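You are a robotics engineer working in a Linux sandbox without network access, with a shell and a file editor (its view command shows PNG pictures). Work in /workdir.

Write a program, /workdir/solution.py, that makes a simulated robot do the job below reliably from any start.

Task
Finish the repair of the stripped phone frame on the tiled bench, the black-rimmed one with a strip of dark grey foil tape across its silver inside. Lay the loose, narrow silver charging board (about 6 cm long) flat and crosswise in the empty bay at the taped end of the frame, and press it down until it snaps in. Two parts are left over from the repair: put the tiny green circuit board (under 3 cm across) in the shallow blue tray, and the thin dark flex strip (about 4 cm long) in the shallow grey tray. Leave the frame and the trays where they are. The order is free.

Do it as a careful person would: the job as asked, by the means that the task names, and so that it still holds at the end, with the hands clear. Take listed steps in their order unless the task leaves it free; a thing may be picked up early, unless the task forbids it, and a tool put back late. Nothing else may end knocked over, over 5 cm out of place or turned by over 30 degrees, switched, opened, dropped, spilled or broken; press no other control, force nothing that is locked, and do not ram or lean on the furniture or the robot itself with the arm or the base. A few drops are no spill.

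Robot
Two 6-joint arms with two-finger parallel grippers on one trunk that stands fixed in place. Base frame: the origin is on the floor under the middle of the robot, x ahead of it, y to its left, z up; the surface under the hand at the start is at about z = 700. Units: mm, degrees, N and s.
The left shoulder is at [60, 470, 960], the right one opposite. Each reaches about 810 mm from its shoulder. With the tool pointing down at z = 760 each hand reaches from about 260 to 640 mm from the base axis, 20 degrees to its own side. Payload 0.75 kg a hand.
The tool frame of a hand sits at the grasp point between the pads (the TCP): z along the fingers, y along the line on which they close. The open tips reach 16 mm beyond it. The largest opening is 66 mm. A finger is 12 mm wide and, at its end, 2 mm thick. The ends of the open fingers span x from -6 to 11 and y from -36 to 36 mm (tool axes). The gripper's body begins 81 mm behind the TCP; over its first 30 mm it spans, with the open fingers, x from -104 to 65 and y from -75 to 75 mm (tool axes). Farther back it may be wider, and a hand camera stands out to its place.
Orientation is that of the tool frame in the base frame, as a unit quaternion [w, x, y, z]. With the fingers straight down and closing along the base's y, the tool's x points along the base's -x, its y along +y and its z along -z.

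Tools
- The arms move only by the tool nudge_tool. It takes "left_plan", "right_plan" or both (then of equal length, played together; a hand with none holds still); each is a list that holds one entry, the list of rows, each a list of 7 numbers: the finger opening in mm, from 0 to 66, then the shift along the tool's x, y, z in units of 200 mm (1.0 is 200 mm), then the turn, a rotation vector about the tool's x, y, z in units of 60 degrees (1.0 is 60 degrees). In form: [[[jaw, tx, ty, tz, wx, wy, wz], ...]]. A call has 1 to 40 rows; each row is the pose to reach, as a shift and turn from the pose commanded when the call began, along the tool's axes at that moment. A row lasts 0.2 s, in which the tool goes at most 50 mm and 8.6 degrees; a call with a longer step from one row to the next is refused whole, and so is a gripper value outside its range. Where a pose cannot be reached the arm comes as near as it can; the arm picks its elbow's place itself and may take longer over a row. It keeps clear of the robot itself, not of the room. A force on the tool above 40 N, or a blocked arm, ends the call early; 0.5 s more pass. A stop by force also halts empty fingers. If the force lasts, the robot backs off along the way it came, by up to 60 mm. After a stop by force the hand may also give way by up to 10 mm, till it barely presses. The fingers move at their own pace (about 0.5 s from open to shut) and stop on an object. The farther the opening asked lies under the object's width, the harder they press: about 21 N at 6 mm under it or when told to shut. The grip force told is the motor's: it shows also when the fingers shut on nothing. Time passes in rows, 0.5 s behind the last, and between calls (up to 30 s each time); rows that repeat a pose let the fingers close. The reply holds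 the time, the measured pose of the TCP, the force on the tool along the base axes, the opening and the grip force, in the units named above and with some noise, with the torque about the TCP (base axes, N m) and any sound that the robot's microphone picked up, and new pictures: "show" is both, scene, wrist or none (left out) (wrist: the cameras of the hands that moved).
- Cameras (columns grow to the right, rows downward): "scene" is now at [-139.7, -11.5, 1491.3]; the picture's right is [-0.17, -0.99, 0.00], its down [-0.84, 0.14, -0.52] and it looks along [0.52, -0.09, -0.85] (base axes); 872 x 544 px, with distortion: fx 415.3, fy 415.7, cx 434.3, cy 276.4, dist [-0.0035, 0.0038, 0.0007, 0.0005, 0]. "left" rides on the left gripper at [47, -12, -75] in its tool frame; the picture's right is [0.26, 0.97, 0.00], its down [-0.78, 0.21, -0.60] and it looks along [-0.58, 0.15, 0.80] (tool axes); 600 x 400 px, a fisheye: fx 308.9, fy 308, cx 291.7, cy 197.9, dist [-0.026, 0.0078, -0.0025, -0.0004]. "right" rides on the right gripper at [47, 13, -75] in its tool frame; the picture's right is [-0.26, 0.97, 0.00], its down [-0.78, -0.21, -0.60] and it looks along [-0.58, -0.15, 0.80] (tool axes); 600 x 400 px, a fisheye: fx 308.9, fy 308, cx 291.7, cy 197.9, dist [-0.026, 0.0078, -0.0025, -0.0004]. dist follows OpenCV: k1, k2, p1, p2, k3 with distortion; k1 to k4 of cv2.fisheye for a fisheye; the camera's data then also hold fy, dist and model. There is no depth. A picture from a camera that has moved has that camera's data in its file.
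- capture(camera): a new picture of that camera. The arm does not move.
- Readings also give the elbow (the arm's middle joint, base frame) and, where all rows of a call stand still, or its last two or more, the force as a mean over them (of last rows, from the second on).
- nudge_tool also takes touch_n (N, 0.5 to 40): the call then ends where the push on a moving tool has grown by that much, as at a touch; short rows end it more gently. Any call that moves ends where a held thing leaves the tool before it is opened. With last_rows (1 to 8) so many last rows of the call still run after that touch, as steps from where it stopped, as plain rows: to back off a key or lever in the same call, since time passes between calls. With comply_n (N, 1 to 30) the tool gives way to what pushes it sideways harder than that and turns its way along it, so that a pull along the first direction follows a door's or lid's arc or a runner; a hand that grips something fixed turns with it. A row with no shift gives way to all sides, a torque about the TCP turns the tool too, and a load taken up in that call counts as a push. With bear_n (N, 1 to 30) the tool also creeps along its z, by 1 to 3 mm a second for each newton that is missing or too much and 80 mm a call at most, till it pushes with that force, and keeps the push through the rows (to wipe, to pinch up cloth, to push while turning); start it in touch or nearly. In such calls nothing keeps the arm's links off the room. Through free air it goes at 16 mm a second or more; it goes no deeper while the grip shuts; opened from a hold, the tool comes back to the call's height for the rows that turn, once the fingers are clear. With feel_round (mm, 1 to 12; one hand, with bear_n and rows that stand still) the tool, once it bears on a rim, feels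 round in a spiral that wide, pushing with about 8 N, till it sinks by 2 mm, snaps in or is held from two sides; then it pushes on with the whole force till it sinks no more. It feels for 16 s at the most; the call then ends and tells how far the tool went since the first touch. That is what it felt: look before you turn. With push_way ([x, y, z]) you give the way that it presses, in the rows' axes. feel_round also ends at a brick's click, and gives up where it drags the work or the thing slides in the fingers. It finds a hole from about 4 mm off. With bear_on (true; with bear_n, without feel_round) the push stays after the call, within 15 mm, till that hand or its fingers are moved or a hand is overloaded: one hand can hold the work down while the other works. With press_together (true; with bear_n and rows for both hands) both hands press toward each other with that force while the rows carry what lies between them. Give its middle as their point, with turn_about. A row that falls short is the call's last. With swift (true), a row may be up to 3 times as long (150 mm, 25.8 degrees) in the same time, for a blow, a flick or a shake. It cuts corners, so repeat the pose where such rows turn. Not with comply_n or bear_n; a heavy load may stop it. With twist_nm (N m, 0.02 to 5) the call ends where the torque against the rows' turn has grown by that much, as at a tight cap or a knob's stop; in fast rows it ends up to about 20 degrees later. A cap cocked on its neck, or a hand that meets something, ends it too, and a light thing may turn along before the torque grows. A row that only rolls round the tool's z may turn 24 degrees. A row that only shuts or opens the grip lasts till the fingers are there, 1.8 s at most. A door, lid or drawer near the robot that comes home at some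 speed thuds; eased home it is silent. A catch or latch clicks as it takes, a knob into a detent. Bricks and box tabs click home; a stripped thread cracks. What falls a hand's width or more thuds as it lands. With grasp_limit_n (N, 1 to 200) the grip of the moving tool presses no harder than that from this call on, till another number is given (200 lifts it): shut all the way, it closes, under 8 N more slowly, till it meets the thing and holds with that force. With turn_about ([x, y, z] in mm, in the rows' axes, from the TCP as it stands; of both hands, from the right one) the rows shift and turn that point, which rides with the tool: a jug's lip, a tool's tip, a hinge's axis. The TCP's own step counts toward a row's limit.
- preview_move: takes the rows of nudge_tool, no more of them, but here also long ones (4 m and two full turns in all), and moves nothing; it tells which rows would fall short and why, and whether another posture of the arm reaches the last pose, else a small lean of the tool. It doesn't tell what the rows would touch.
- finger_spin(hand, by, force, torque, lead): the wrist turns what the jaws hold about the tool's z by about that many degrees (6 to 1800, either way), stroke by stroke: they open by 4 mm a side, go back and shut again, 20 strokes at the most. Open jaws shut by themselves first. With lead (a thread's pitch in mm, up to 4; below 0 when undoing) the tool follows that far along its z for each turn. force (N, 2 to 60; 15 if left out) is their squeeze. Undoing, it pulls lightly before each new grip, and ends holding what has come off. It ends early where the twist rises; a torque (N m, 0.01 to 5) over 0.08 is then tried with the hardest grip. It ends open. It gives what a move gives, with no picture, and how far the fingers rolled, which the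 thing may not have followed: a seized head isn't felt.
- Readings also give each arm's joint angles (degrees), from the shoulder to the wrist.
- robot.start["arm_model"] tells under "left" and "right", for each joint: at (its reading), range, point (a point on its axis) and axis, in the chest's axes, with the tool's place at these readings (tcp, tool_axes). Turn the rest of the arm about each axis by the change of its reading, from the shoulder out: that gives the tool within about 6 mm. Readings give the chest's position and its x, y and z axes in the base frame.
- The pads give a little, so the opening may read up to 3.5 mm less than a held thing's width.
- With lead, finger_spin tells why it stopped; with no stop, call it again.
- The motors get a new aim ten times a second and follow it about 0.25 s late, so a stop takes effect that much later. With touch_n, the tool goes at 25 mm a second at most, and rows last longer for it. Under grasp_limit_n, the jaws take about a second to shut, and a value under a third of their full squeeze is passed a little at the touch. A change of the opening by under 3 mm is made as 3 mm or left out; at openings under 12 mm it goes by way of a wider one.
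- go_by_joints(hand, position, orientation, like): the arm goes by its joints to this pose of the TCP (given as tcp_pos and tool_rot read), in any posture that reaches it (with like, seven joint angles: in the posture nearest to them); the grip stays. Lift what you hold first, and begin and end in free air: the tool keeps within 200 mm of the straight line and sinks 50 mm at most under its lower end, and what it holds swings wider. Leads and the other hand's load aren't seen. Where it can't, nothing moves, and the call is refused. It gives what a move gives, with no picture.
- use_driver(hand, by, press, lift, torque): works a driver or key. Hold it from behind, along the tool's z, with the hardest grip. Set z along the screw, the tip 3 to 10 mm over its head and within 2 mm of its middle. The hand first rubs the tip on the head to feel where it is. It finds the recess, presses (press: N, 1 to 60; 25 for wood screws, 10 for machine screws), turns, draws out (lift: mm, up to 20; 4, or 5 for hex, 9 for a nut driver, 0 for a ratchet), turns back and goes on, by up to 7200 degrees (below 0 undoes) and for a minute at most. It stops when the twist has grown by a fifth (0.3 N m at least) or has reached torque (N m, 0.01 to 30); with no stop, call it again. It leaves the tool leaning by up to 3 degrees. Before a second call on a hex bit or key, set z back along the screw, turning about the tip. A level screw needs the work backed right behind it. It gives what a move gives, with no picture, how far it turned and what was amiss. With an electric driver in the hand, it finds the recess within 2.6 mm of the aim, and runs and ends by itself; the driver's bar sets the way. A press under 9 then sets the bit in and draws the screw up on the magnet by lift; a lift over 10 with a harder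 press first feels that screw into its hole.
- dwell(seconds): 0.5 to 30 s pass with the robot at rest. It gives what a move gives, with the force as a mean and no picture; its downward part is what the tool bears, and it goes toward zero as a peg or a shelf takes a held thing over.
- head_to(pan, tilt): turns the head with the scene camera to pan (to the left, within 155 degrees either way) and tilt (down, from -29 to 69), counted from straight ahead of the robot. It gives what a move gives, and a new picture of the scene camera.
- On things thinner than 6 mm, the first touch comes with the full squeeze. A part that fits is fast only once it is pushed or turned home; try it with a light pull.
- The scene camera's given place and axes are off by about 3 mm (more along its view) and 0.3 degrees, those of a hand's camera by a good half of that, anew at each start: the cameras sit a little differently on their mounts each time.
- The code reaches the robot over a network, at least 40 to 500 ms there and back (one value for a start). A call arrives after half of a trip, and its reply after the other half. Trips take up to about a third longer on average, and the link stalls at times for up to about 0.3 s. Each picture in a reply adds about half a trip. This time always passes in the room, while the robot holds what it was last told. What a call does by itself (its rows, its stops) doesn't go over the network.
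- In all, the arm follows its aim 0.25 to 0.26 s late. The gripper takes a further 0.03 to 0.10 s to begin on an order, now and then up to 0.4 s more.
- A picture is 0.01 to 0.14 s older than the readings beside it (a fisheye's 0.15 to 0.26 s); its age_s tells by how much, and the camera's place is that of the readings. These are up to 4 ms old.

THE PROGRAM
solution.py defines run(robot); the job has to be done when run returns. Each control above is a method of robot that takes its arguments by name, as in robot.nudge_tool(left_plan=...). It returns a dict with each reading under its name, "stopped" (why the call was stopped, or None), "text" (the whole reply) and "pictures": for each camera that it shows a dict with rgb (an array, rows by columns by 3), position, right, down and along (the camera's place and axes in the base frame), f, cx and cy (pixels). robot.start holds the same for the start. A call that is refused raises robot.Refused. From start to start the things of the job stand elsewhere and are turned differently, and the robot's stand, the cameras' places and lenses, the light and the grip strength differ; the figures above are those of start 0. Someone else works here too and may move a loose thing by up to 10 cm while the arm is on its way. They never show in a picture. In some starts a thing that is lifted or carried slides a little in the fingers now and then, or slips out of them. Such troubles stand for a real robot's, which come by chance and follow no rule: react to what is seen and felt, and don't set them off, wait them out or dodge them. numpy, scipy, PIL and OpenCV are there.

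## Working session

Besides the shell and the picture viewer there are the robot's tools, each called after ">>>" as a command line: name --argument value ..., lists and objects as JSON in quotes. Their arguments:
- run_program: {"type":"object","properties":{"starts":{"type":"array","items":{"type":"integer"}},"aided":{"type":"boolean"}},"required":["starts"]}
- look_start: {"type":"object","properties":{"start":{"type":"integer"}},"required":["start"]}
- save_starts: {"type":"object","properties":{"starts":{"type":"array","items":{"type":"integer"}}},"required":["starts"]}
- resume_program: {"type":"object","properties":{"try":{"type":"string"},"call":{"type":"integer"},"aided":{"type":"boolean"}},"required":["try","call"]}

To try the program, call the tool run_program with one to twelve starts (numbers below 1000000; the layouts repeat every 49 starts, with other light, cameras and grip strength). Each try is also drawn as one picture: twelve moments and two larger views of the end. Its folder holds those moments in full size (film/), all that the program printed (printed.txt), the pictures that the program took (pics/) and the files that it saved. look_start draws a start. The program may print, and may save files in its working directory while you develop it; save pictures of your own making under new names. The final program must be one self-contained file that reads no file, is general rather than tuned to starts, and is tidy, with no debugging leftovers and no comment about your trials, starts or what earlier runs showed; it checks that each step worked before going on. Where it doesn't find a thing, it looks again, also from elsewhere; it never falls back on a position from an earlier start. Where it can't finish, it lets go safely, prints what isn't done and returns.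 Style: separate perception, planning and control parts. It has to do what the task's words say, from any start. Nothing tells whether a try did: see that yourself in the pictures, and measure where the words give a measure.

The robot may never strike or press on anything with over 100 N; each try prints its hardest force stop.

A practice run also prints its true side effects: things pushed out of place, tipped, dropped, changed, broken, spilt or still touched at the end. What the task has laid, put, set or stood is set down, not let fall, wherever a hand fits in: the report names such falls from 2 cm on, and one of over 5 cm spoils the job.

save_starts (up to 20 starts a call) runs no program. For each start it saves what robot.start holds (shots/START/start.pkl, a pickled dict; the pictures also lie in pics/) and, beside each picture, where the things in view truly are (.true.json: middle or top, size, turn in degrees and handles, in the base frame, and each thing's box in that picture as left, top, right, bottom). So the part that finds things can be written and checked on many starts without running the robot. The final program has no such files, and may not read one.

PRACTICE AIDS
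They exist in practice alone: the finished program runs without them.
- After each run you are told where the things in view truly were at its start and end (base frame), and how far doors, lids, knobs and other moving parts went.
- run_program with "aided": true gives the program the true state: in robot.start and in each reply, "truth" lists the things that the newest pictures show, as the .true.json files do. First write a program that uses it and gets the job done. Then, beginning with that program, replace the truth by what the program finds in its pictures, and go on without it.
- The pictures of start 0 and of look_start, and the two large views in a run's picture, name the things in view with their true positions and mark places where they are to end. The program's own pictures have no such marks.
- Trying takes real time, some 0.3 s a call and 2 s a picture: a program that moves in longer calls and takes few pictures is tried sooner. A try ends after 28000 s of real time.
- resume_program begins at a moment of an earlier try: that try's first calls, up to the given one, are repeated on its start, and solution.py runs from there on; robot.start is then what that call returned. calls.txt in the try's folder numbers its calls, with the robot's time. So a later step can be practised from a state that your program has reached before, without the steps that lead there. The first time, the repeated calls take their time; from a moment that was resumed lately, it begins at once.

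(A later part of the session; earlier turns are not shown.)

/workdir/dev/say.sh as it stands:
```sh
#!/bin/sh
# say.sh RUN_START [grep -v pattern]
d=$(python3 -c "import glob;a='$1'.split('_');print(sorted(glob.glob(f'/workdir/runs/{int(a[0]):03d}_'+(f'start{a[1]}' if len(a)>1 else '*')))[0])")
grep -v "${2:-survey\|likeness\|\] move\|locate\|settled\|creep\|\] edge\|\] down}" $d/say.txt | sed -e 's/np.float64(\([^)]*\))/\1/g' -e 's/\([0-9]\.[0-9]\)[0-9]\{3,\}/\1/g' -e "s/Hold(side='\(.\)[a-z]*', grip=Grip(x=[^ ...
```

```bash
cd /workdir; dev/say.sh 46_25 | head -90; cat dev/e26.py
```

```text
[7] inspect [-114.97 56.53 -1.5 ] 0.99
[7] PLAN 2.11 False l g90.0 w8.2, flip=0.0, lean=-5) charging board(478.0,119.5,359.0)
[10] saw charging board(371.1,172.2,3.3) err(1.1,-7.8,3)
[12] saw charging board(370.4,173.3,3.4) err(0.4,-6.7,3)
[14] saw charging board(370.5,173.7,3.4) err(0.5,-6.3,3)
[16] pinch 701.31
[18] pinch 701.31
[20] grip 7.7 19.5 T(370.0,180.0,702.0,y0,t0)
[21] grip 7.7 19.4 T(370.0,180.0,713.0,y0,t0)
[22] track (array([ 0.15, 0.19, 0.38, 0.33, -0.12, 0.33]), 0.7, 0.82)
[22] roll 0.33
[26] DROPPED ([479.0, 135.0, 706.0], [700.0, 711.0], 30)
[26] TROUBLE Trouble('dropped')
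[32] saw phone frame(487.3,52.9,270.9) err(4.3,-3.1,2)
[32] track (array([-1.66, -0.34, 1.89, 12.45, 0.38, 0.86]), 1.0, 0.3)
[34] saw phone frame(487.0,53.6,270.9) err(4.0,-2.4,2)
[34] track (array([-0.29, -0.47, -0.66, 0.35, 1.71, -0.49]), 1.0, 0.5)
[36] saw phone frame(488.1,52.5,270.8) err(5.1,-3.5,2)
[36] track (array([-0.56, -0.23, 1.98, 1.17, -1.75, 1. ]), 1.0, 0.5)
[36] found charging board(485.5,114.2,1.5) ['err(6.5,-20.8,4)', 'err(115.5,-65.8,2)']
[36] inspect [-1.62 -0.82 2.94] 0.72
[38] saw phone frame(485.0,50.7,271.7) err(2.0,-5.3,3)
[46] on end l g0.0 w0.0, flip=0.0, lean=5) -49.0 0.0 0.02 -1.16 [-0.6 -0.79 2.19] T -16.4 -5.4 z[700.0, 711.0] yaw0.0 tilt29 [('near', -0.0), ('far ', -0.0)]
[47] press 10.0 [-7.62 5.88 11.65] 701.61 T -16.4 -5.4 z[700.0, 711.0] yaw0.0 tilt29 [('near', -0.0), ('far ', -0.0)]
[48] press 17.0 [ 5.88 -6.17 21.14] 701.31 T -16.4 -5.4 z[700.0, 711.0] yaw0.0 tilt29 [('near', -0.0), ('far ', -0.0)]
[49] press 20.89 [ 3.77 -3.81 26.88] 701.21 T -16.4 -5.4 z[700.0, 711.0] yaw0.0 tilt29 [('near', -0.0), ('far ', -0.0)]
[50] pressed end -1.25 [ 0.23 -0.61] [ 9.4 -7.4 1.2] T -16.4 -5.4 z[700.0, 711.0] yaw0.0 tilt29 [('near', -0.0), ('far ', -0.0)]
[52] saw phone frame(484.9,50.9,271.7) err(1.9,-5.1,3)
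[52] TROUBLE Traceback (most recent call last):
 File "solution.py", line 1936, in carry_out
 step(part, home)
 ~~~~^^^^^^^^^^^^
 File "solution.py", line 1905, in fit_board
 high = [end for end in high if not (self.snapped() and self.in_bay(FLAT)) and self.press_end(end, force) > SEATED]
 ~~~~~~~~~~~~~~^^^^^^^^^^^^
 File "solution.py", line 1895, in press_end
 self.check_bay(arm)
 ~~~~~~~~~~~~~~^^^^^
 File "solution.py", line 1857, in check_bay
 self.see(arm, BOARD, 25, self.hover(arm, arm.tip, arm.rot))
 ~~~~~~~~^^^^^^^^^^^^^^^^^^^^^^^^^^^^^^^^^^^^^^^^^^^^^^^^^^^
 File "solution.py", line 1553, in see
 guesses = edge_candidates(picture, BOARD_FACE, np.r_[middle[:2], BENCH_Z + 2.5], radius, 0.3 if radius < 30 else 0.36)
 File "solution.py", line 465, in edge_candidates
 np.add.at(pattern, (rows, cols), (shape.ways[:, ::-1] * [1, -1]) @ yawed(yaw)[:2, :2].T / len(rows))
 ~~~~~~~~~^^^^^^^^^^^^^^^^^^^^^^^^^^^^^^^^^^^^^^^^^^^^^^^^^^^^^^^^^^^^^^^^^^^^^^^^^^^^^^^^^^^^^^^^^^^
IndexError: index 133 is out of bounds for axis 1 with size 133

[54] saw phone frame(488.1,54.5,271.2) err(5.1,-1.5,2)
[54] track (array([-0.17, 0.53, -0.14, -0.57, -2.29, 0.97]), 1.0, 0.5)
[56] saw phone frame(489.6,52.5,271.2) err(6.6,-3.5,2)
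[56] track (array([ 1.51, -0.77, -2.79, 0.32, -1.43, 0.12]), 1.0, 0.5)
[56] found charging board(479.9,129.4,0.1) ['err(0.9,-5.6,1)', 'err(109.9,-50.6,0)']
[56] inspect [-7.94 14.65 -0.5 ] -1.06
[56] PLAN 3.15 False l g90.0 w8.2, flip=0.0, lean=-5) charging board(488.2,115.0,361.2)
[58] saw phone frame(490.0,51.4,272.7) err(7.0,-4.6,4)
[58] track (array([ 0.21, -0.01, -0.31, -0.25, 6.79, 0.18]), 1.0, 0.4)
[58] TROUBLE Lost('the charging board is not where it was')
[60] saw phone frame(490.3,55.4,271.5) err(7.3,-0.6,2)
[60] track (array([ 1.85, -0.72, 0.99, 5.17, -3.08, 0.42]), 1.0, 0.3)
[62] saw phone frame(489.4,54.4,271.6) err(6.4,-1.6,3)
[62] track (array([ 0.09, 0.09, -0.41, -5.72, -4.44, 2.75]), 1.0, 0.5)
[64] saw phone frame(489.6,52.6,271.1) err(6.6,-3.4,2)
[64] track (array([-0.63, -0.08, -0.21, -3.8 , 3.97, -0.47]), 1.0, 0.5)
[67] saw phone frame(486.3,52.3,271.8) err(3.3,-3.7,3)
[67] track (array([ 0.81, -0.21, -0.68, -7.72, -1.49, 2.5 ]), 1.0, 0.5)
[71] saw phone frame(480.7,59.3,269.2) err(-2.3,3.3,0)
[71] track (array([ 1.06, -1.37, 1.05, -1.21, -1.96, -1.12]), 1.0, 0.4)
[100] saw phone frame(480.6,59.5,269.2) err(-2.4,3.5,0)
[100] track (array([-0.39, 0.8 , 0.58, -4.53, -2.78, 1.94]), 1.0, 0.3)
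[106] saw phone frame(494.5,54.7,271.3) err(11.5,-1.3,2)
[106] track (array([ 0.48, -0.59, -1.05, 6.99, -3.24, 0.23]), 0.9, 0.528)
[110] TROUBLE Trouble('the charging board is nowhere to be seen')
[112] saw phone frame(490.8,55.3,272.0) err(7.8,-0.7,3)
[112] track (array([-0.7 , -0.26, 0.64, -3.56, -1.12, 1.53]), 1.0, 0.3)
[114] saw phone frame(489.9,54.6,272.2) err(6.9,-1.4,3)
[114] track (array([-0.33, 0.54, -0.03, -5.43, -2.73, 0.24]), 1.0, 0.5)
[116] saw phone frame(486.9,52.4,272.4) err(3.9,-3.6,3)
[116] track (array([ 0.1 , 0.16, 0.05, -5.89, 1.62, -0.05]), 1.0, 0.5)
[120] saw phone frame(480.4,59.2,269.2) err(-2.6,3.2,0)
[120] track (array([ 0.86, 0.77, 0.52, -3.9 , -1.73, -0.26]), 1.0, 0.4)
[146] saw phone frame(480.8,59.1,269.2) err(-2.2,3.1,0)
[146] track (array([-0. , -0.19, -0.02, -3.77, -0.39, -1. ]), 1.0, 0.4)
[152] saw phone frame(492.3,55.1,272.1) err(9.3,-0.9,3)
[152] track (array([-1.1 , 0.44, 1.4 , -7.55, 0.61, 1.95]), 1.0, 0.6)
[154] saw phone frame(487.7,51.6,272.6) err(4.7,-4.4,4)
[154] track (array([-0.2 , -0.2 , -0.99, -6.21, 0.22, 1.32]), 1.0, 0.5)
[159] TROUBLE Trouble('the charging board is nowhere to be seen')
[161] saw phone frame(490.5,54.7,272.1) err(7.5,-1.3,3)
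[161] track (array([-0.13, 0.27, 0.45, -2.42, 2.33, -1.74]), 1.0, 0.4)
def run(robot):
    robot=Spy(robot)
    try:
        job=Job(robot); job.overview()
        rng=np.random.default_rng(int(job.world.places[FRAME].x)+SEED)
        travel=job.travel; left=[2]
        def travel2(arm,tip,rot):
            if job.carried and left[0] and job.world.places[FRAME].clearance(tip)<0:
                left[0]-=1
                fr=job.world.places[FRAME]
                x=rng.uniform(-85,-10); y=rng.choice([-1,1])*rng.uniform(24,46)
                if rng.random()<0.35: x,y=rng.uniform(-88,-66),rng.uniform(-40,40)
                rot=yawed(rng.uniform(-1,0)*wrap(yaw_of(rot)-yaw_of(arm.rot)))@rot
                travel(arm,np.r_[fr.point(x,y)[:2],tip[2]],rot)
                arm.grip(16.0); t=truth(arm.reply,'charging board'); trace('DROPPED',t and (t['centre'],t['foot_top_z'],t['tilt']))
                raise Trouble('dropped')
            travel(arm,tip,rot)
        job.travel=travel2
        print(job.carry_out(job.fit_board,BOARD,FRAME))
        job.withdraw()
    finally: dump()
SEED=1
```

```bash
cd /workdir; cat src/a_head.py src/b_shapes.py
```

```text
"""Finish the phone repair: snap the charging board into the frame and sort the two left-over parts.

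Units are mm, degrees and N. Places are in the base frame, with the bench as a level plane.
The file has five parts: geometry, shapes, perception, planning and control; the job comes last.
"""
from contextlib import suppress
from copy import copy
from dataclasses import dataclass, replace
from itertools import product
from typing import NamedTuple

import cv2
import numpy as np
from scipy.ndimage import correlate1d, map_coordinates
from scipy.spatial.transform import Rotation

BENCH_Z = 700.0
TIP = np.array([3.8, 0.0, 16.0])   # middle between the fingers' ends, in the tool frame
TIP_HALF = 4.9                     # half the length of a finger's end along the tool's x
UP = np.array([0.0, 0.0, 1.0])


# ------------------------------------------------------------------ geometry

def turn(vector):
    """Rotation matrix of a rotation vector in degrees."""
    return cv2.Rodrigues(np.radians(np.asarray(vector, float)))[0]


def turn_vector(rot):
    return Rotation.from_matrix(rot).as_rotvec(degrees=True)


def yawed(angle):
    return turn([0.0, 0.0, angle])


def rolled(angle):
    return turn([angle, 0.0, 0.0])


def yaw_of(rot):
    return np.degrees(np.arctan2(rot[1, 0], rot[0, 0]))


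def heading(angle):
    return yawed(angle)[:, 0]


def wrap(angle, period=360.0):
    return (angle + period / 2) % period - period / 2


def hand_rotation(yaw, lean=0.0):
    """Fingers down, closing across the heading yaw; lean tips them forward along that heading."""
    return yawed(yaw) @ turn([0.0, -lean, 0.0]) @ np.diag([-1.0, 1.0, -1.0])


def tip_drop(lean):
    """How far the lowest corner of a leaning finger lies under the middle of its end."""
    return TIP_HALF * abs(np.sin(np.radians(lean)))


# ------------------------------------------------------------------ shapes

class Shape:
    """What a thing looks like from above, in its own frame.

    paint lists polygons with their colours as shares of the bench's colour, the outline first.
    edges lists straight edges as (start, end, foot, top), each with the darker side on its left:
    an upright wall that shows its foot to a camera on its bright side and its top to any other.
    """

    def __init__(self, name, height, paint, edges=(), spacing=1.0, period=360.0, thing=None):
        self.name, self.height, self.paint, self.period = name, height, paint, period
        self.thing = thing or self   # the thing the right way up, if this is another side of it
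        self.outline = np.array(paint[0][0], float)
        self.radius = np.linalg.norm(self.outline, axis=1).max()
        rows = []
        for start, end, foot, top in edges:
            start, end = np.array(start, float), np.array(end, float)
            length = np.linalg.norm(end - start)
            count = max(1, round(length / spacing))
            for part in (np.arange(count) + 0.8) / (count + 0.6):
                rows.append([*(start + part * (end - start)), *((end - start) / length), foot, top])
        rows = np.array(rows).reshape(-1, 6)
        self.spots, self.ways, self.foot, self.top = rows[:, :2], rows[:, 2:4], rows[:, 4], rows[:, 5]

    def corners(self):
        return np.array([(x, y, z) for x, y in self.outline for z in (0.0, self.height)])

    def drawing(self, yaw, step, half, ground):
        """The thing turned by yaw on a plain ground, and the cells that it covers."""
        size = 2 * half + 1
        colours, cover = np.full((4 * size, 4 * size, 3), ground, np.float32), np.zeros((4 * size, 4 * size), np.float32)
        for corners, colour in self.paint:
            cells = 4 * (np.array(corners) @ yawed(yaw)[:2, :2].T / step + half) + 1.5
            cv2.fillPoly(colours, [np.round(16 * cells).astype(np.int32)], colour, shift=4)
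            cv2.fillPoly(cover, [np.round(16 * cells).astype(np.int32)], 1.0, shift=4)
        return [cv2.resize(image, (size, size), interpolation=cv2.INTER_AREA) for image in (colours, cover)]

    def edges(self, eye):
        """Points on the edges as an eye in the thing's frame sees them, and their directions."""
        to_eye = eye[:2] - self.spots
        outside = to_eye[:, 0] * self.ways[:, 1] - to_eye[:, 1] * self.ways[:, 0] > 0
        points = np.column_stack([self.spots, np.where(outside, self.foot, self.top)])
        return points, np.column_stack([self.ways, np.zeros(len(points))])


def ring(corners, foot, top):
    """The edges of a dark polygon whose corners run anticlockwise."""
    return [(a, b, foot, top) for a, b in zip(corners, corners[1:] + corners[:1])]


def box(x0, x1, y0, y1):
    return [(x0, y0), (x1, y0), (x1, y1), (x0, y1)]


def disc(x, y, radius):
    return [(x + radius * np.cos(angle), y + radius * np.sin(angle)) for angle in np.arange(6) * np.pi / 3]


def rounded(half_x, half_y, cut):
    x, y = half_x - cut, half_y - cut
    return [(-x, -half_y), (x, -half_y), (half_x, -y), (half_x, y), (x, half_y), (-x, half_y), (-half_x, y), (-half_x, -y)]


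def mirrored(corners):
    return [(x, -y) for x, y in corners[::-1]]


def notched(inset):
    """The charging board's outline, drawn so far inside its edge."""
    corners = rounded(31.1 - inset, 8.05 - inset, 1.8)
    notch = [(11.5 - inset, inset - 8.05), (11.5 - inset, inset - 2.6), (20 + inset, inset - 2.6), (20 + inset, inset - 8.05)]
    return corners[:1] + notch + corners[1:]


BENCH, DARK = (1.0, 1.0, 1.0), (0.33, 0.34, 0.38)
STRIP_OUTLINE = [(-21.56, -3.16), (18.26, -3.0), (20.15, 2.36), (-17.64, 3.2)]
STRIP_PAD = [(-18.4, -0.1), (-13.7, 1.9), (-12.6, -1.1), (-17.2, -3.0)]
STRIP_EDGES, STRIP_BACK_EDGES = ring(STRIP_OUTLINE, 0.0, 1.3), ring(mirrored(STRIP_OUTLINE), 0.0, 1.3)
GREEN_LABEL = box(-6.6, -3.0, 2.6, 5.5)[::-1]
GREEN_OUTLINE = [(-14.61, 1.89), (-14.42, -4.93), (-8.87, -4.36), (-7.63, -9.61), (1.27, -12.67),
                 (12.34, -12.76), (12.34, 4.94), (8.93, 10.2), (-10.28, 9.47)]
BOARD_HOLES = [disc(-25.0, 3.0, 1.1), disc(24.9, 3.05, 1.1), disc(25.8, -3.4, 1.1)]
BOARD_EDGES = [((-28, -8.1), (11.6, -8.1)), ((11.6, -8.1), (11.6, -2.8)), ((11.6, -2.8), (20.2, -2.8)),
               ((20.2, -2.8), (20.2, -8.1)), ((20.2, -8.1), (28, -8.1)), ((31.05, -5.5), (31.05, 5.5)),
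               ((28, 8.1), (6, 8.1)), ((-6, 8.1), (-28, 8.1)), ((-31.05, 5.5), (-31.05, -5.5))]
PLATE_EDGES = [((10.3, -7.3), (-27, -7.3)), ((10.7, -2.5), (10.7, -6.5)), ((20.2, -2), (11.6, -2)), ((27.5, -7.25), (22, -7.25)),
               ((30, 4.5), (30, -4.5)), ((14, 7.2), (27.5, 7.2)), ((-27, 7.2), (-6, 7.2)), ((-30.2, -4.5), (-30.2, 4.5))]
HOLE_EDGES = [edge for hole in BOARD_HOLES for edge in ring(hole, 2.5, 2.5)]
TAPE = box(-47.0, -29.0, -28.0, 28.0)
RIM_EDGES = [((-68, -36.2), (68, -36.2)), ((75.2, -28), (75.2, 28)), ((68, 36.2), (-52, 36.2)), ((-75.2, -5), (-75.2, -28))]

STRIP = Shape("flex strip", 1.3, [(STRIP_OUTLINE, DARK), (STRIP_PAD, (1.0, 0.85, 0.5))],
              STRIP_EDGES + STRIP_EDGES[1::2] + ring(STRIP_PAD, 1.1, 1.1)[:2])
STRIP_BACK = Shape(STRIP.name, 1.3, [(mirrored(STRIP_OUTLINE), DARK)], STRIP_BACK_EDGES + STRIP_BACK_EDGES[1::2], thing=STRIP)
STRIP_ON_EDGE = Shape(STRIP.name, 5.8, [(box(-20, 20, -1.5, 1.5), DARK)], ring(box(-19.3, 19.3, -0.5, 0.5), 0.0, 5.8),
                      period=180.0, thing=STRIP)
GREEN = Shape("green board", 1.2,
              [(GREEN_OUTLINE, (0.4, 0.55, 0.35)), (box(-6.5, 0, -6.5, -1), DARK), (box(2, 9.5, -10, -2), DARK),
               (GREEN_LABEL, BENCH)], ring(GREEN_OUTLINE, 0.0, 1.2) + ring(GREEN_LABEL, 1.1, 1.1))
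GREEN_BACK = Shape(GREEN.name, 1.2, [(mirrored(GREEN_OUTLINE), (0.4, 0.55, 0.35))], ring(mirrored(GREEN_OUTLINE), 0.0, 1.2), thing=GREEN)
BOARD = Shape("charging board", 4.0,
              [(notched(0), (0.42, 0.45, 0.48)), (notched(0.9), (0.78, 0.83, 0.92)),
               (box(-22.5, -10, -3.7, 6.5), (1.0, 1.05, 1.15)), (box(-4.3, 4, 0.7, 7.7), (1.0, 1.05, 1.15)),
               (box(6, 12.7, 5, 8), DARK)] + [(hole, DARK) for hole in BOARD_HOLES],
              [(a, b, 0.0, 1.25) for a, b in BOARD_EDGES] + HOLE_EDGES, 1.2)
BOARD_FACE = Shape("charging board's face", 4.0, BOARD.paint, [(a, b, 1.1, 1.1) for a, b in PLATE_EDGES] + 2 * HOLE_EDGES, 1.2)
FRAME = Shape("phone frame", 4.6,
              [(rounded(75.2, 36.2, 4), DARK), (rounded(72.5, 33.5, 3), (0.95, 1.05, 1.1)),
               (box(-75.2, -52, -2, 36.2), (1.0, 1.05, 1.1)), (TAPE, DARK), (box(28, 72, -33, 33), (0.7, 0.77, 0.8))],
              ring(TAPE, 1.45, 1.45) * 2 + [(a, b, 0.0, 4.6) for a, b in RIM_EDGES], 4.0)
BLUE_TRAY = Shape("blue tray", 24.0, [(rounded(97, 67, 6), (0.15, 0.35, 0.65)), (rounded(86, 56, 4), (0.3, 0.65, 1.25))],
                  period=180.0)
GREY_TRAY = Shape("grey tray", 24.0, [(rounded(97, 67, 6), (0.5, 0.55, 0.62)), (rounded(86, 56, 4), (0.95, 1.05, 1.3))],
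                  period=180.0)
CAN = Shape("can, with a margin", 144.0, [(rounded(42, 42, 18), (0.8, 0.2, 0.2))])
STAND = Shape("robot's stand, with a margin", 142.0, [(box(-500, 184, -900, 900), DARK)])
LOOKS = {STRIP: (STRIP, STRIP_BACK, STRIP_ON_EDGE), GREEN: (GREEN, GREEN_BACK)}


class Fingers:
    """The outline of both fingertips at one opening, in the tool frame."""

    def __init__(self, gap):
        self.gap = gap

    def edges(self, eye):
        points, ways = [], []
        for side in (1, -1):
            y = self.gap / 2
            lines = [((8.7, y, 16), (-1.1, y, 16)), ((11.7, y + 8.4, 1), (8.7, y + 2.1, 16))]
            if abs(side * y - eye[1]) > 8:
                lines.append(((-1.1, y, 16), (-6.3, y + 1.4, 1)))
            for start, end in np.array(lines) * [1, side, 1]:
                points.append(start + np.linspace(0.12, 0.88, 10)[:, None] * (end - start))
                ways.append(np.tile(side * (end - start) / np.linalg.norm(end - start), (10, 1)))
        return np.vstack(points), np.vstack(ways)

    def solids(self):
        """Corners of convex bodies that cover the fingers."""
        y = self.gap / 2
        blade = [(8.7, y, 16), (-1.1, y, 16), (8.7, y + 2.1, 16), (-1.1, y + 2.1, 16),
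                 (19, y + 23, -34), (19, y + 2, -34), (-18.5, y + 4, -34), (-18.5, y + 23, -34)]
        root = [(x, y + out, z) for x in (-30, 21) for out in (2, 33) for z in (-36, -70)]
        return [np.array(body, float) * [1, side, 1] for body in (blade, root) for side in (1, -1)]


@dataclass
class Place:
    """Where a thing lies: its origin, its heading and the height of its underside."""
    shape: Shape
    x: float
    y: float
    yaw: float
    z: float = BENCH_Z

    @property
    def origin(self):
        return np.array([self.x, self.y, self.z])

    def point(self, x=0.0, y=0.0, z=0.0):
        return self.origin + yawed(self.yaw) @ [x, y, z]

    def local(self, points):
        return (np.asarray(points, float) - self.origin) @ yawed(self.yaw)

    def clearance(self, points):
        """Level distance from points to the thing's bounding box; negative inside it."""
        low, high = self.shape.outline.min(0), self.shape.outline.max(0)
        local = self.local(points)[..., :2]
        over = np.maximum(low - local, local - high)
        return np.linalg.norm(np.maximum(over, 0), axis=-1) + np.minimum(over.max(-1), 0)


def distance(place, other):
    return np.hypot(place.x - other.x, place.y - other.y)


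def is_near(place, other, reach, angle, period=360.0):
    return distance(place, other) < reach and abs(wrap(place.yaw - other.yaw, period)) < angle
```

```bash
cd /workdir; cat src/c_percept.py
```

```text
# ------------------------------------------------------------------ perception

NOISE = 0.03   # contrast that the bare bench shows
WORK_MIDDLE, WORK_RADIUS, WORK_X = np.array([420.0, 0.0]), 460.0, (190.0, 680.0)


@dataclass(frozen=True)
class Sign:
    """How a thing is told: the grid step and least likeness for a hand camera and for the head camera, the least
    share of its edges that must match, and the least sum of that and its likeness where it was not known to lie."""
    step: float
    likeness: float
    far_step: float
    far_likeness: float
    matched: float = 0.0
    evidence: float = 0.0


SIGNS = {STRIP: Sign(1.0, 0.5, 2.0, 0.55, 0.57, 1.48), GREEN: Sign(1.0, 0.45, 2.0, 0.5, 0.5, 1.13),
         BOARD: Sign(1.0, 0.38, 2.0, 0.3, 0.54, 1.2), FRAME: Sign(2.0, 0.35, 3.0, 0.5, 0.68),
         BLUE_TRAY: Sign(4.0, 0.35, 5.0, 0.45), GREY_TRAY: Sign(4.0, 0.35, 5.0, 0.4)}
REACHES = (6, 4, 3, 2, 1.5, 1.5)   # pixels within which an edge is sought, round by round
# A fit may settle on edges that run beside the right ones. These shifts and turns lead on from there.
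NEAR_MISSES = {STRIP: list(product((-5, 0, 5), (0,), (0, 180))),
               FRAME: sorted(product(range(-10, 11, 2), range(-10, 11, 2), (0,)), key=np.linalg.norm)}
TILTS = ((0, 0, 0), (-20, 0, 0), (20, 0, 0), (0, -8, 0), (0, 8, 0))   # of a board that lies on the frame's rim
TRAYS = (BLUE_TRAY, GREY_TRAY)
LARGE = (*TRAYS, FRAME)


class Picture:
    """One camera picture with its lens model and the camera's pose as the robot tells it."""

    def __init__(self, data):
        self.rgb = np.asarray(data["rgb"])
        self.grey = cv2.GaussianBlur(self.rgb.astype(np.float32).mean(2), (0, 0), 0.7)
        self.eye = np.array(data["position"], float)
        axes = np.array([data["right"], data["down"], data["along"]], float).T
        self.axes = Rotation.from_matrix(axes).as_matrix()
        self.focal = np.array([data["f"], data.get("fy", data["f"])])
        self.centre = np.array([data["cx"], data["cy"]])
        self.dist = np.array(data["dist"], float)
        self.fisheye = data["model"] == "fisheye"
        self.hidden = np.zeros(self.grey.shape, np.uint8)
        if self.fisheye:
            rows, cols = np.indices(self.grey.shape)
            self.hidden[np.hypot(cols - self.centre[0], rows - self.centre[1]) > 0.985 * self.focal[0]] = 1

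    def lens(self, points):
        """Pixels of points given in the camera's own frame."""
        x, y, z, k = points[..., 0], points[..., 1], points[..., 2], self.dist
        if self.fisheye:
            radius = np.maximum(np.hypot(x, y), 1e-9)
            angle = np.arctan2(radius, z)
            gain = angle * np.polyval([*k[3::-1], 1.0], angle ** 2) / radius
            u, v = x * gain, y * gain
        else:
            x, y = x / np.maximum(z, 1.0), y / np.maximum(z, 1.0)
            square = x * x + y * y
            gain = np.polyval([k[4], k[1], k[0], 1.0], square)
            u = x * gain + 2 * k[2] * x * y + k[3] * (square + 2 * x * x)
            v = y * gain + 2 * k[3] * x * y + k[2] * (square + 2 * y * y)
        return np.stack([u, v], -1) * self.focal + self.centre

    def pixels(self, points):
        return self.lens((np.asarray(points, float) - self.eye) @ self.axes)

    def shows(self, pixels):
        return map_coordinates(self.hidden, pixels.T[::-1], order=0, cval=1) == 0

    def hide(self, corners):
        """Mask a convex body whose corners are given in the camera's own frame."""
        parts = np.linspace(0, 1, 8)[:, None, None, None]
        wires = (corners[:, None] * parts + corners[None] * (1 - parts)).reshape(-1, 3)
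        hull = cv2.convexHull(np.clip(self.lens(wires), -3000, 3000).round().astype(np.int32))
        cv2.fillConvexPoly(self.hidden, hull, 1)
        cv2.polylines(self.hidden, [hull], True, 1, 5)

    def inside(self, edge):
        """The same picture with all that lies beyond the bench's front edge masked."""
        masked = copy(self)
        masked.hidden = self.hidden.copy()
        for y in self.eye[1] + np.arange(-120, 120, 30):
            patch = np.array([(*corner, BENCH_Z) for corner in box(edge - 40, edge, y, y + 30)])
            masked.hide((patch - self.eye) @ self.axes)
        return masked

    def top_view(self, middle, half, step, z):
        """The level plane at height z seen from above: colours, what is visible, and the grid's offsets."""
        offsets = np.arange(-int(half / step), int(half / step) + 1) * step
        xs, ys = np.meshgrid(middle[0] + offsets, middle[1] + offsets)
        at = self.pixels(np.dstack([xs, ys, np.full_like(xs, z)])).astype(np.float32)
        spread = np.linalg.norm(at[len(at) // 2, len(at) // 2] - at[len(at) // 2, len(at) // 2 + 1])
        colours = cv2.remap(cv2.GaussianBlur(self.rgb, (0, 0), 0.35 * spread), at, None, cv2.INTER_LINEAR)
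        hidden = cv2.remap(self.hidden, at, None, cv2.INTER_NEAREST, borderValue=1)
        return colours, cv2.dilate(hidden, np.ones((3, 3), np.uint8)) == 0, offsets

    def colours(self, points):
        """Colours at those of the points that are visible."""
        at = self.pixels(points)
        at = at[self.shows(at)].round().astype(int)
        return self.rgb[at[:, 1], at[:, 0]].astype(float)


def find_steps(picture, pixels, normals, reach):
    """Along each normal, the offset and the height of the strongest step from dark to bright."""
    offsets = np.arange(-reach - 1, reach + 1.01, 0.5)
    at = pixels[:, None] + offsets[None, :, None] * normals[:, None]
    profile = map_coordinates(picture.grey, [at[..., 1], at[..., 0]], order=1, mode="nearest")
    slope, offsets = profile[:, 2:] - profile[:, :-2], offsets[1:-1]
    best = np.argmax((slope * np.exp(-0.35 * (offsets / reach) ** 2))[:, 1:-1], 1) + 1
    before, peak, after = (slope[np.arange(len(best)), best + k] for k in (-1, 0, 1))
    shift = 0.5 * (before - after) / np.minimum(before - 2 * peak + after, -1e-6)
    return offsets[best] + 0.5 * np.clip(shift, -1, 1), np.where((peak >= before) & (peak >= after), peak, 0.0)


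@dataclass
class Fit:
    values: np.ndarray
    covariance: np.ndarray
    seen: float      # share of the shape's edge points that the picture shows
    matched: float   # share of those that lie on an edge of the picture


class Sighting(NamedTuple):
    place: Place
    fit: Fit
    likeness: float

    def merit(self):
        """How well it is borne out; a thing is likelier to lie the right way up."""
        shape = self.place.shape
        return self.fit.matched * min(self.fit.seen / 0.7, 1.0) * (1.0 if shape is shape.thing else 0.9) + 0.7 * self.likeness * (shape is not FRAME)


def fit_edges(picture, shape, pose, prior, covariance, reaches, start=None):
    """Adjust values, from start or from their Gaussian prior, until the shape's edges lie on those of the picture.

    pose(values) gives the shape's rotation and origin in the camera's frame.
    """
    values, stiffness = np.array(prior if start is None else start), np.linalg.inv(covariance)

    def project(trial, points):
        rot, origin = pose(trial)
        return picture.lens(points @ rot.T + origin)

    for reach in reaches:
        rot, origin = pose(values)
        points, ways = shape.edges(-rot.T @ origin)
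        pixels = project(values, points)
        along = project(values, points + 0.1 * ways) - pixels
        normals = along[:, ::-1] * [-1, 1] / np.linalg.norm(along, axis=1, keepdims=True)
        offsets, heights = find_steps(picture, pixels, normals, reach)
        seen = picture.shows(pixels)
        used = seen & (heights > 2.5)
        found = pixels + offsets[:, None] * normals
        slopes = np.array([((project(values + 1e-3 * unit, points) - pixels) * normals).sum(1) / 1e-3
                           for unit in np.eye(len(values))]).T
        scale = max(0.35, reach / 4)
        for _ in range(5):
            misses = ((project(values, points) - found) * normals).sum(1)
            weights = used / (1 + (misses / scale) ** 2) / (1.4 * scale) ** 2
            information = slopes.T @ (slopes * weights[:, None]) + stiffness
            values -= np.linalg.solve(information, slopes.T @ (weights * misses) + stiffness @ (values - prior))
    matched = (used & (np.abs(misses) < 0.7)).sum() / max(seen.sum(), 1)
    return Fit(values, np.linalg.inv(information), seen.mean(), matched)


def contrasts(colours, visible, reach):
    """Brightness and two hues of each cell against its surroundings, which takes out shade and glare."""
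    mix = np.array([[1 / 3, 1 / 3, 1 / 3], [1.2, 0.0, -1.2], [-1.0, 2.0, -1.0]], np.float32)
    weight = visible.astype(np.float32)[..., None]
    values = cv2.GaussianBlur(np.log(colours + 0.08) @ mix.T, (0, 0), 0.6) * weight
    around = cv2.GaussianBlur(values, (0, 0), reach) / (cv2.GaussianBlur(weight, (0, 0), reach)[..., None] + 1e-3)
    return (values - around) * weight


def candidates(picture, shape, middle, radius, step, count, z=BENCH_Z, ground=BENCH):
    """The places within radius of middle that look most like the shape, as (likeness, place), best first."""
    reach = max(0.12 * shape.radius / step, 2.0)
    half = int(shape.radius / step + 1.5 * reach) + 1
    yaws = np.linspace(0, shape.period, int(np.radians(shape.period) * shape.radius / (2 * step)) + 6, endpoint=False)
    colours, visible, offsets = picture.top_view(middle, radius + (half + 1) * step, step, z + 0.4 * shape.height)
    field = contrasts(colours.astype(np.float32) / 130, visible, reach)
    energy, scores = (field ** 2).sum(2) + NOISE ** 2, []
    for yaw in yaws:
        drawing, cover = shape.drawing(yaw, step, half, ground)
        zone = (cv2.GaussianBlur(cover, (0, 0), reach) > 0.06).astype(np.float32)
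        pattern = contrasts(drawing, np.ones(cover.shape, bool), reach) * zone[..., None]
        pattern /= np.linalg.norm(pattern)
        shown = cv2.matchTemplate(visible.astype(np.float32), (pattern ** 2).sum(2), cv2.TM_CCORR) if picture.fisheye else 1.0
        scores.append(cv2.matchTemplate(field, pattern, cv2.TM_CCORR)
                      / np.sqrt(cv2.matchTemplate(energy, zone, cv2.TM_CCORR) * np.maximum(shown, 0.55)))
    scores, found = np.array(scores), []
    near = max(2, int(0.4 * shape.radius / step))
    for _ in range(count):
        k, row, col = np.unravel_index(scores.argmax(), scores.shape)
        place = Place(shape, middle[0] + offsets[col + half], middle[1] + offsets[row + half], yaws[k], z)
        found.append((float(scores[k, row, col]), place))
        alike = np.abs(wrap(yaws - yaws[k], shape.period)) < 100
        scores[alike, max(0, row - near):row + near + 1, max(0, col - near):col + near + 1] = 0
    return found


def edge_candidates(picture, shape, middle, radius, least):
    """The poses (rotation, origin) within radius of middle in which a shape's edges best meet those of the picture.

    The ground may be any, and the shape may lean on something.
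    """
    step, found = 0.5, []
    half = int(shape.radius / step) + 3
    colours, visible, offsets = picture.top_view(middle, radius + (half + 1) * step, step, middle[2] + shape.top.mean())
    grey = cv2.GaussianBlur(np.log(colours.mean(2, dtype=np.float32) + 10), (0, 0), 1.0)
    slopes = np.dstack(np.gradient(grey)[::-1]) * visible[..., None]
    slopes /= np.linalg.norm(slopes, axis=2, keepdims=True) + 0.04
    slant = (middle - picture.eye)[:2] / (picture.eye - middle)[2]
    for yaw, tilt in product(range(0, 360, 2), TILTS):
        rot, pattern = yawed(yaw) @ turn(tilt), np.zeros((2 * half + 1, 2 * half + 1, 2), np.float32)
        spots = shape.spots @ (rot[:2, :2] + np.outer(slant, rot[2, :2])).T
        cols, rows = (spots / step + half).round().astype(int).T
        np.add.at(pattern, (rows, cols), (shape.ways[:, ::-1] * [1, -1]) @ yawed(yaw)[:2, :2].T / len(rows))
        scores = cv2.matchTemplate(slopes, pattern, cv2.TM_CCORR)
        row, col = np.unravel_index(scores.argmax(), scores.shape)
        found.append((scores[row, col], rot, middle + [offsets[col + half], offsets[row + half], 0.0]))
    found.sort(key=lambda option: -option[0])
    trace("edge likeness", [(round(float(a), 2), round(p[0]), round(p[1]), round(yaw_of(r))) for a, r, p in found[:4]])
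    return [(rot, origin) for likeness, rot, origin in found[:8] if likeness > least]


def find_bench_edge(picture, y, low, high):
    """The bench's front edge between two values of x: where it crosses y and its slant in degrees, or None.

    Narrow strips of the top view vote for each sharp step in them, and the straight line with most votes wins.
    """
    step, middle = (picture.eye[2] - BENCH_Z) / 260, (low + high) / 2
    colours, visible, offsets = picture.top_view((middle, y), max(high - middle, 150 * step) + 12 * step, step, BENCH_Z)

    def strips(cells):
        return cells[:len(cells) // 8 * 8].reshape(-1, 8, *cells.shape[1:]).mean(1)

    seen = cv2.erode((strips(visible) == 1).astype(np.uint8), np.ones((1, 13), np.uint8)).astype(float)
    side = np.array([1.0, 1.0, 0.3, -0.2, -0.3, -0.27])
    sharp = (correlate1d(strips(np.log(colours + 12.0)), np.r_[-side[::-1], 0.0, side], axis=1) ** 2).sum(2)
    slants = np.arange(-12, 12.01, 0.2)
    cols = np.arange(len(offsets)) + np.outer(np.tan(np.radians(slants)), strips(offsets) / step)[..., None]
    rows = np.broadcast_to(np.arange(len(seen))[:, None], cols.shape)
    votes, voters = (map_coordinates(cells, [rows, cols], order=1).sum(1) for cells in (seen * sharp / (sharp + 0.0225), seen))
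    scores = votes / (voters + 3) * (np.abs(offsets) <= high - middle)
    k, col = np.unravel_index(scores.argmax(), scores.shape)
    # Where the bench's front face shows, its lower edge makes a second line a little farther out.
    inner = scores[max(0, k - 4):k + 5].max(0) * (offsets > offsets[col] + 2.5) * (offsets < offsets[col] + 12)
    crossing = middle + offsets[inner.argmax() if inner.max() > 0.8 * scores[k, col] else col]
    trace("edge", scores[k, col], middle + offsets[col], inner.max(), crossing, slants[k])
    return (crossing, slants[k]) if scores[k, col] > 0.5 else None


class HandEye:
    """A hand camera, and the running estimate of how far the hand truly lies from its readings.

    The error is a shift of the fingertips and a turn about them. Every thing that is seen lying
    on the level bench tells the tilt and the height of the hand, and so improves it.
    """

    def __init__(self, side, start):
        picture = Picture(start["pictures"][side])
        tcp, rot = tool_reading(start, side)
        self.side = side
        self.given_eye, self.mount_axes = rot.T @ (picture.eye - tcp), rot.T @ picture.axes
        self.mount_eye, self.calibration = self.given_eye, 0.5
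        self.calibrate(picture, start[side + "_finger_gap"])
        self.error = np.zeros(6)
        self.covariance = np.diag(np.square([1.0, 1.0, 5.0, 3.0, 3.0, 3.0]))
        self.last_tip, self.last_rot = tcp, rot

    def calibrate(self, picture, gap):
        """Find the camera's true place on the hand from the wide open fingertips; the best picture counts."""
        fit = fit_edges(picture, Fingers(gap), lambda values: (self.mount_axes.T, -self.mount_axes.T @ values),
                        self.given_eye, np.eye(3) * 16.0, (14, 9, 5, 3, 2, 2))
        if fit.matched > self.calibration:
            self.mount_eye, self.calibration = fit.values, fit.matched

    def true_pose(self, tip, rot, error=None):
        error = self.error if error is None else error
        return tip + error[:3], turn(error[3:]) @ rot

    def read_pose(self, tip, rot):
        return tip - self.error[:3], turn(self.error[3:]).T @ rot

    def picture(self, reply):
        """The hand's picture in a reply, with the fingers masked."""
        picture, gap = Picture(reply["pictures"][self.side]), reply[self.side + "_finger_gap"]
        if gap > 60 and self.calibration < 0.8:
            self.calibrate(picture, gap)
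        picture.read_rot = picture.axes @ self.mount_axes.T
        picture.read_tip = np.array(reply[self.side + "_tcp_pos"]) + picture.read_rot @ TIP
        for body in Fingers(gap).solids():
            picture.hide((body - self.mount_eye) @ self.mount_axes)
        way = np.linalg.norm(picture.read_tip - self.last_tip) / 100 + np.linalg.norm(turn_vector(picture.read_rot @ self.last_rot.T)) / 15
        self.last_tip, self.last_rot = picture.read_tip, picture.read_rot
        self.covariance = self.covariance + np.diag(
            np.square([0.05, 0.05, 0.5, 0.08, 0.08, 0.1]) + way * np.square([0.1, 0.1, 1.5, 0.6, 0.6, 0.3]))
        self.aim(picture)
        return picture

    def camera_pose(self, picture, error):
        tip, rot = self.true_pose(picture.read_tip, picture.read_rot, error)
        return tip + rot @ (self.mount_eye - TIP), rot @ self.mount_axes

    def aim(self, picture):
        picture.eye, picture.axes = self.camera_pose(picture, self.error)

    def fit(self, picture, guess, reaches, earlier=None):
        """Fit the hand's error, from where an earlier fit left it, and the place of a level thing; nothing is kept yet."""
        def pose(values):
            eye, axes = self.camera_pose(picture, values[:6])
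            return axes.T @ yawed(values[8]), axes.T @ ([values[6], values[7], guess.z] - eye)

        covariance, prior = np.diag(np.square([0.0] * 6 + [8.0, 8.0, 6.0])), np.r_[self.error, guess.x, guess.y, guess.yaw]
        covariance[:6, :6] = self.covariance
        fit = fit_edges(picture, guess.shape, pose, prior, covariance, reaches, earlier and np.r_[earlier.values[:6], prior[6:]])
        return Place(guess.shape, *fit.values[6:], guess.z), fit

    def keep(self, picture, fit):
        self.error, self.covariance = fit.values[:6], fit.covariance[:6, :6]
        self.aim(picture)

    def correct(self, index, change, doubt):
        """Take in a measurement, with so much doubt, by which one of the error's values should change."""
        gain = self.covariance[index] / (self.covariance[index, index] + doubt ** 2)
        self.error = self.error + gain * change
        self.covariance = self.covariance - np.outer(gain, self.covariance[index])

    def bench_edge(self, picture, low, high):
        """The x of the bench's front edge, or None. The edge runs along y, and so tells the hand's heading."""
        self.aim(picture)
        tip = self.true_pose(picture.read_tip, picture.read_rot)[0]
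        line = find_bench_edge(picture, tip[1], low, high)
        if line is None:
            return None
        self.correct(5, line[1], 0.8)
        self.aim(picture)
        return tip[0] + (line[0] - tip[0]) * np.cos(np.radians(line[1]))

    def sightings(self, picture, known, found):
        """Fits of a thing from where it was known to lie and from the places (likeness, place) that look like it."""
        def sighting(guess, reaches, earlier=None):
            place, fit = self.fit(picture, guess, reaches, earlier)
            likeness = max([likeness for likeness, other in found if is_near(place, other, 9, 15, 180)] + [SIGNS[thing].likeness])
            return Sighting(place, fit, likeness)

        thing, tried = known.shape.thing, []
        for wider in ((), (9, 6), (12, 9)) if thing in (BOARD, FRAME) else ((),):
            tried += [sighting(guess, wider + REACHES) for guess in [place for _, place in found] + [known]]
            best = max(tried, key=Sighting.merit)
            if best.fit.matched > 0.8:
                break
        for x, y, flip in NEAR_MISSES.get(thing, ()):
            guess = Place(known.shape, *best.place.point(x, y)[:2], best.place.yaw + flip, known.z)
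            tried.append(sighting(guess, REACHES, best.fit))
            if thing is FRAME and tried[-1].fit.matched > 0.82:
                break
        return tried

    def locate(self, picture, known, radius, free, ground=BENCH):
        """Where a thing lies now, given where it was last seen; None if the picture does not show it.

        free(place) tells whether it can lie there. It may have fallen on another side.
        """
        thing, tried = known.shape.thing, []
        sign = SIGNS[thing]
        for shape in LOOKS.get(thing, [thing]):
            found = candidates(picture, shape, known.origin, radius, sign.step, 4, known.z, ground)
            trace('likeness', shape.name, [(round(a, 2), round(p.x), round(p.y), round(p.yaw)) for a, p in found])
            found = [(likeness, place) for likeness, place in found if likeness > sign.likeness and free(place)]
            if not len(shape.spots):
                return found[0][1] if found else None
            tried += self.sightings(picture, replace(known, shape=shape), found)
            place, fit, likeness = max(tried, key=Sighting.merit)
            trace("locate", LOOKS.get(thing, [thing]).index(place.shape), place, "like", likeness, "seen", fit.seen, "matched", fit.matched, fit.values[2:5], np.sqrt(np.diag(fit.covariance))[2:5])
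            if fit.matched > 0.77:
                break
        credible = is_near(place, known, 5, 5) or likeness + fit.matched > sign.evidence
        if credible and fit.matched > sign.matched and fit.seen > (0.3 if thing is FRAME else 0.4) and (thing is not BOARD or free(place)):
            self.keep(picture, fit)
            return place
        self.covariance = self.covariance + np.diag(np.square([0.0, 0.0, 1.5, 0.8, 0.8, 0.0]))
        return None


def track_board(picture, guesses, doubt, least):
    """Fit the charging board's pose near the likeliest of the guesses (rotation, origin), and mask it.

    Gives its rotation and origin, or None. Only its bright face is used, which shows on any ground.
    doubt tells how well its height and its tilt are known, least what share of its edges must match.
    """
    spread, best = np.diag(np.square([2.0, 2.0, 0.7 * doubt, 2.0 * doubt, 2.0 * doubt, 3.0])), None
    for rot, origin in guesses:
        def in_camera(values, rot=rot, origin=origin):
            return picture.axes.T @ rot @ turn(values[3:]), picture.axes.T @ (origin + rot @ values[:3] - picture.eye)

        fit = fit_edges(picture, BOARD_FACE, in_camera, np.zeros(6), spread, (4, 3, 2, 1.5, 1.5))
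        if fit.seen > 0.3 and (best is None or fit.matched > best[0].matched + 0.05):
            best = fit, *in_camera(fit.values)
        if best and best[0].matched > 0.75:
            break
    trace("track", best and (best[0].values, best[0].seen, best[0].matched))
    if best is None or best[0].matched < least:
        return None
    _, facing, at = best
    picture.hide(BOARD.corners() @ facing.T + at)
    return picture.axes @ facing, picture.eye + picture.axes @ at


def locate_on_frame(picture, middle, radius):
    """Where the charging board lies on the frame or leans on it, within radius of middle; None if it does not show."""
    guesses = edge_candidates(picture, BOARD_FACE, np.r_[middle[:2], BENCH_Z + 2.5], radius, 0.3 if radius < 30 else 0.36)
    pose = track_board(picture, guesses, 2.5, 0.55)
    return pose and Place(BOARD, *pose[1][:2], yaw_of(pose[0]), max(pose[1][2], BENCH_Z + 1))


class BoardInHand:
    """The charging board's pose in the fingers, followed by sight as it may slide there.

    It may also hang rolled about its length. That is left so, for it falls flat when it is let go.
    """

    def __init__(self, place, tip, rot):
        self.rot, self.origin, self.roll = rot.T @ yawed(place.yaw), rot.T @ (place.origin - tip), 0.0

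    def pose(self, tip, rot):
        return rot @ self.rot, tip + rot @ self.origin

    def hand_pose(self, place, height):
        """The pose of the hand that holds the board's lower edge level, so high over a place."""
        rot, hang = yawed(place.yaw) @ self.rot.T, np.abs(BOARD.outline @ rolled(self.roll)[2, :2]).max()
        return place.origin + (height + hang) * UP - rot @ self.origin, rot

    def follow(self, eye, picture):
        """Take in a picture, and tell whether the board shows in it. Its height and slope show less well and count less."""
        facing, at = self.pose(*eye.true_pose(picture.read_tip, picture.read_rot))
        shifts = sorted(product(range(-4, 5, 2), range(-4, 5, 2), (0,)), key=np.linalg.norm)
        guesses = [(facing @ rolled(roll), at + facing @ shift) for shift in shifts for roll in (self.roll, 0, -12, 12, -24, 24)]
        seen = track_board(picture, guesses, 1.0, 0.5)
        if seen:
            yaw, slope, self.roll = Rotation.from_matrix(facing.T @ seen[0]).as_euler("ZYX", degrees=True)
            self.origin = self.origin + self.rot @ ((seen[1] - at) @ facing * [1.0, 1.0, 0.4])
            self.rot = self.rot @ turn([0.0, 0.4 * slope, yaw])
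            trace("roll", self.roll)
        return seen is not None


def survey(picture):
    """The likely places of each thing in a picture of the head camera, best first."""
    likely = {}
    for shape in (*LARGE, GREEN, STRIP, BOARD):
        sign = SIGNS[shape]
        found = candidates(picture, shape, WORK_MIDDLE, WORK_RADIUS, sign.far_step, 3 if shape in LARGE else 12)
        taken = [places[0] for other, places in likely.items() if places and other in LARGE]
        trace("survey", [(round(a, 2), round(p.x), round(p.y)) for a, p in found[:5]])
        likely[shape] = [place for likeness, place in found
                         if likeness > sign.far_likeness and WORK_X[0] < place.x < WORK_X[1]
                         and all(other.clearance(place.origin) > 0 for other in taken)
                         and (shape in LARGE or lies_free(picture, place))][:3]
    return likely


def lies_free(picture, place):
    """Whether the bright bench shows on most sides of a place."""
    around = np.array([place.origin + (place.shape.radius + 6) * heading(angle) for angle in range(0, 360, 15)])
    colours, _, _ = picture.top_view(WORK_MIDDLE, 200, 10.0, BENCH_Z)
    brightness = picture.colours(around).mean(1)
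    return (brightness > 0.5 * np.percentile(colours.mean(2), 70)).sum() > 0.7 * len(around)


def find_cans(picture):
    """The places of upright red cans in a picture of the head camera."""
    votes = []
    for height in np.linspace(-10, 110, 8):
        colours, visible, offsets = picture.top_view(WORK_MIDDLE, 620, 6.0, BENCH_Z + height)
        votes.append(visible & (colours[..., 0] > 1.8 * colours[..., 1:].max(2) + 5))
    score, cans = cv2.blur(np.mean(votes, 0), (7, 7)), []
    while score.max() > 0.35 and len(cans) < 3:
        row, col = np.unravel_index(score.argmax(), score.shape)
        cans.append(Place(CAN, WORK_MIDDLE[0] + offsets[col], WORK_MIDDLE[1] + offsets[row], 0.0))
        cv2.circle(score, (int(col), int(row)), 25, 0.0, -1)
    return cans


def tool_reading(reply, side):
    w, x, y, z = reply[side + "_tool_rot"]
    return np.array(reply[side + "_tcp_pos"], float), Rotation.from_quat([x, y, z, w]).as_matrix()
```

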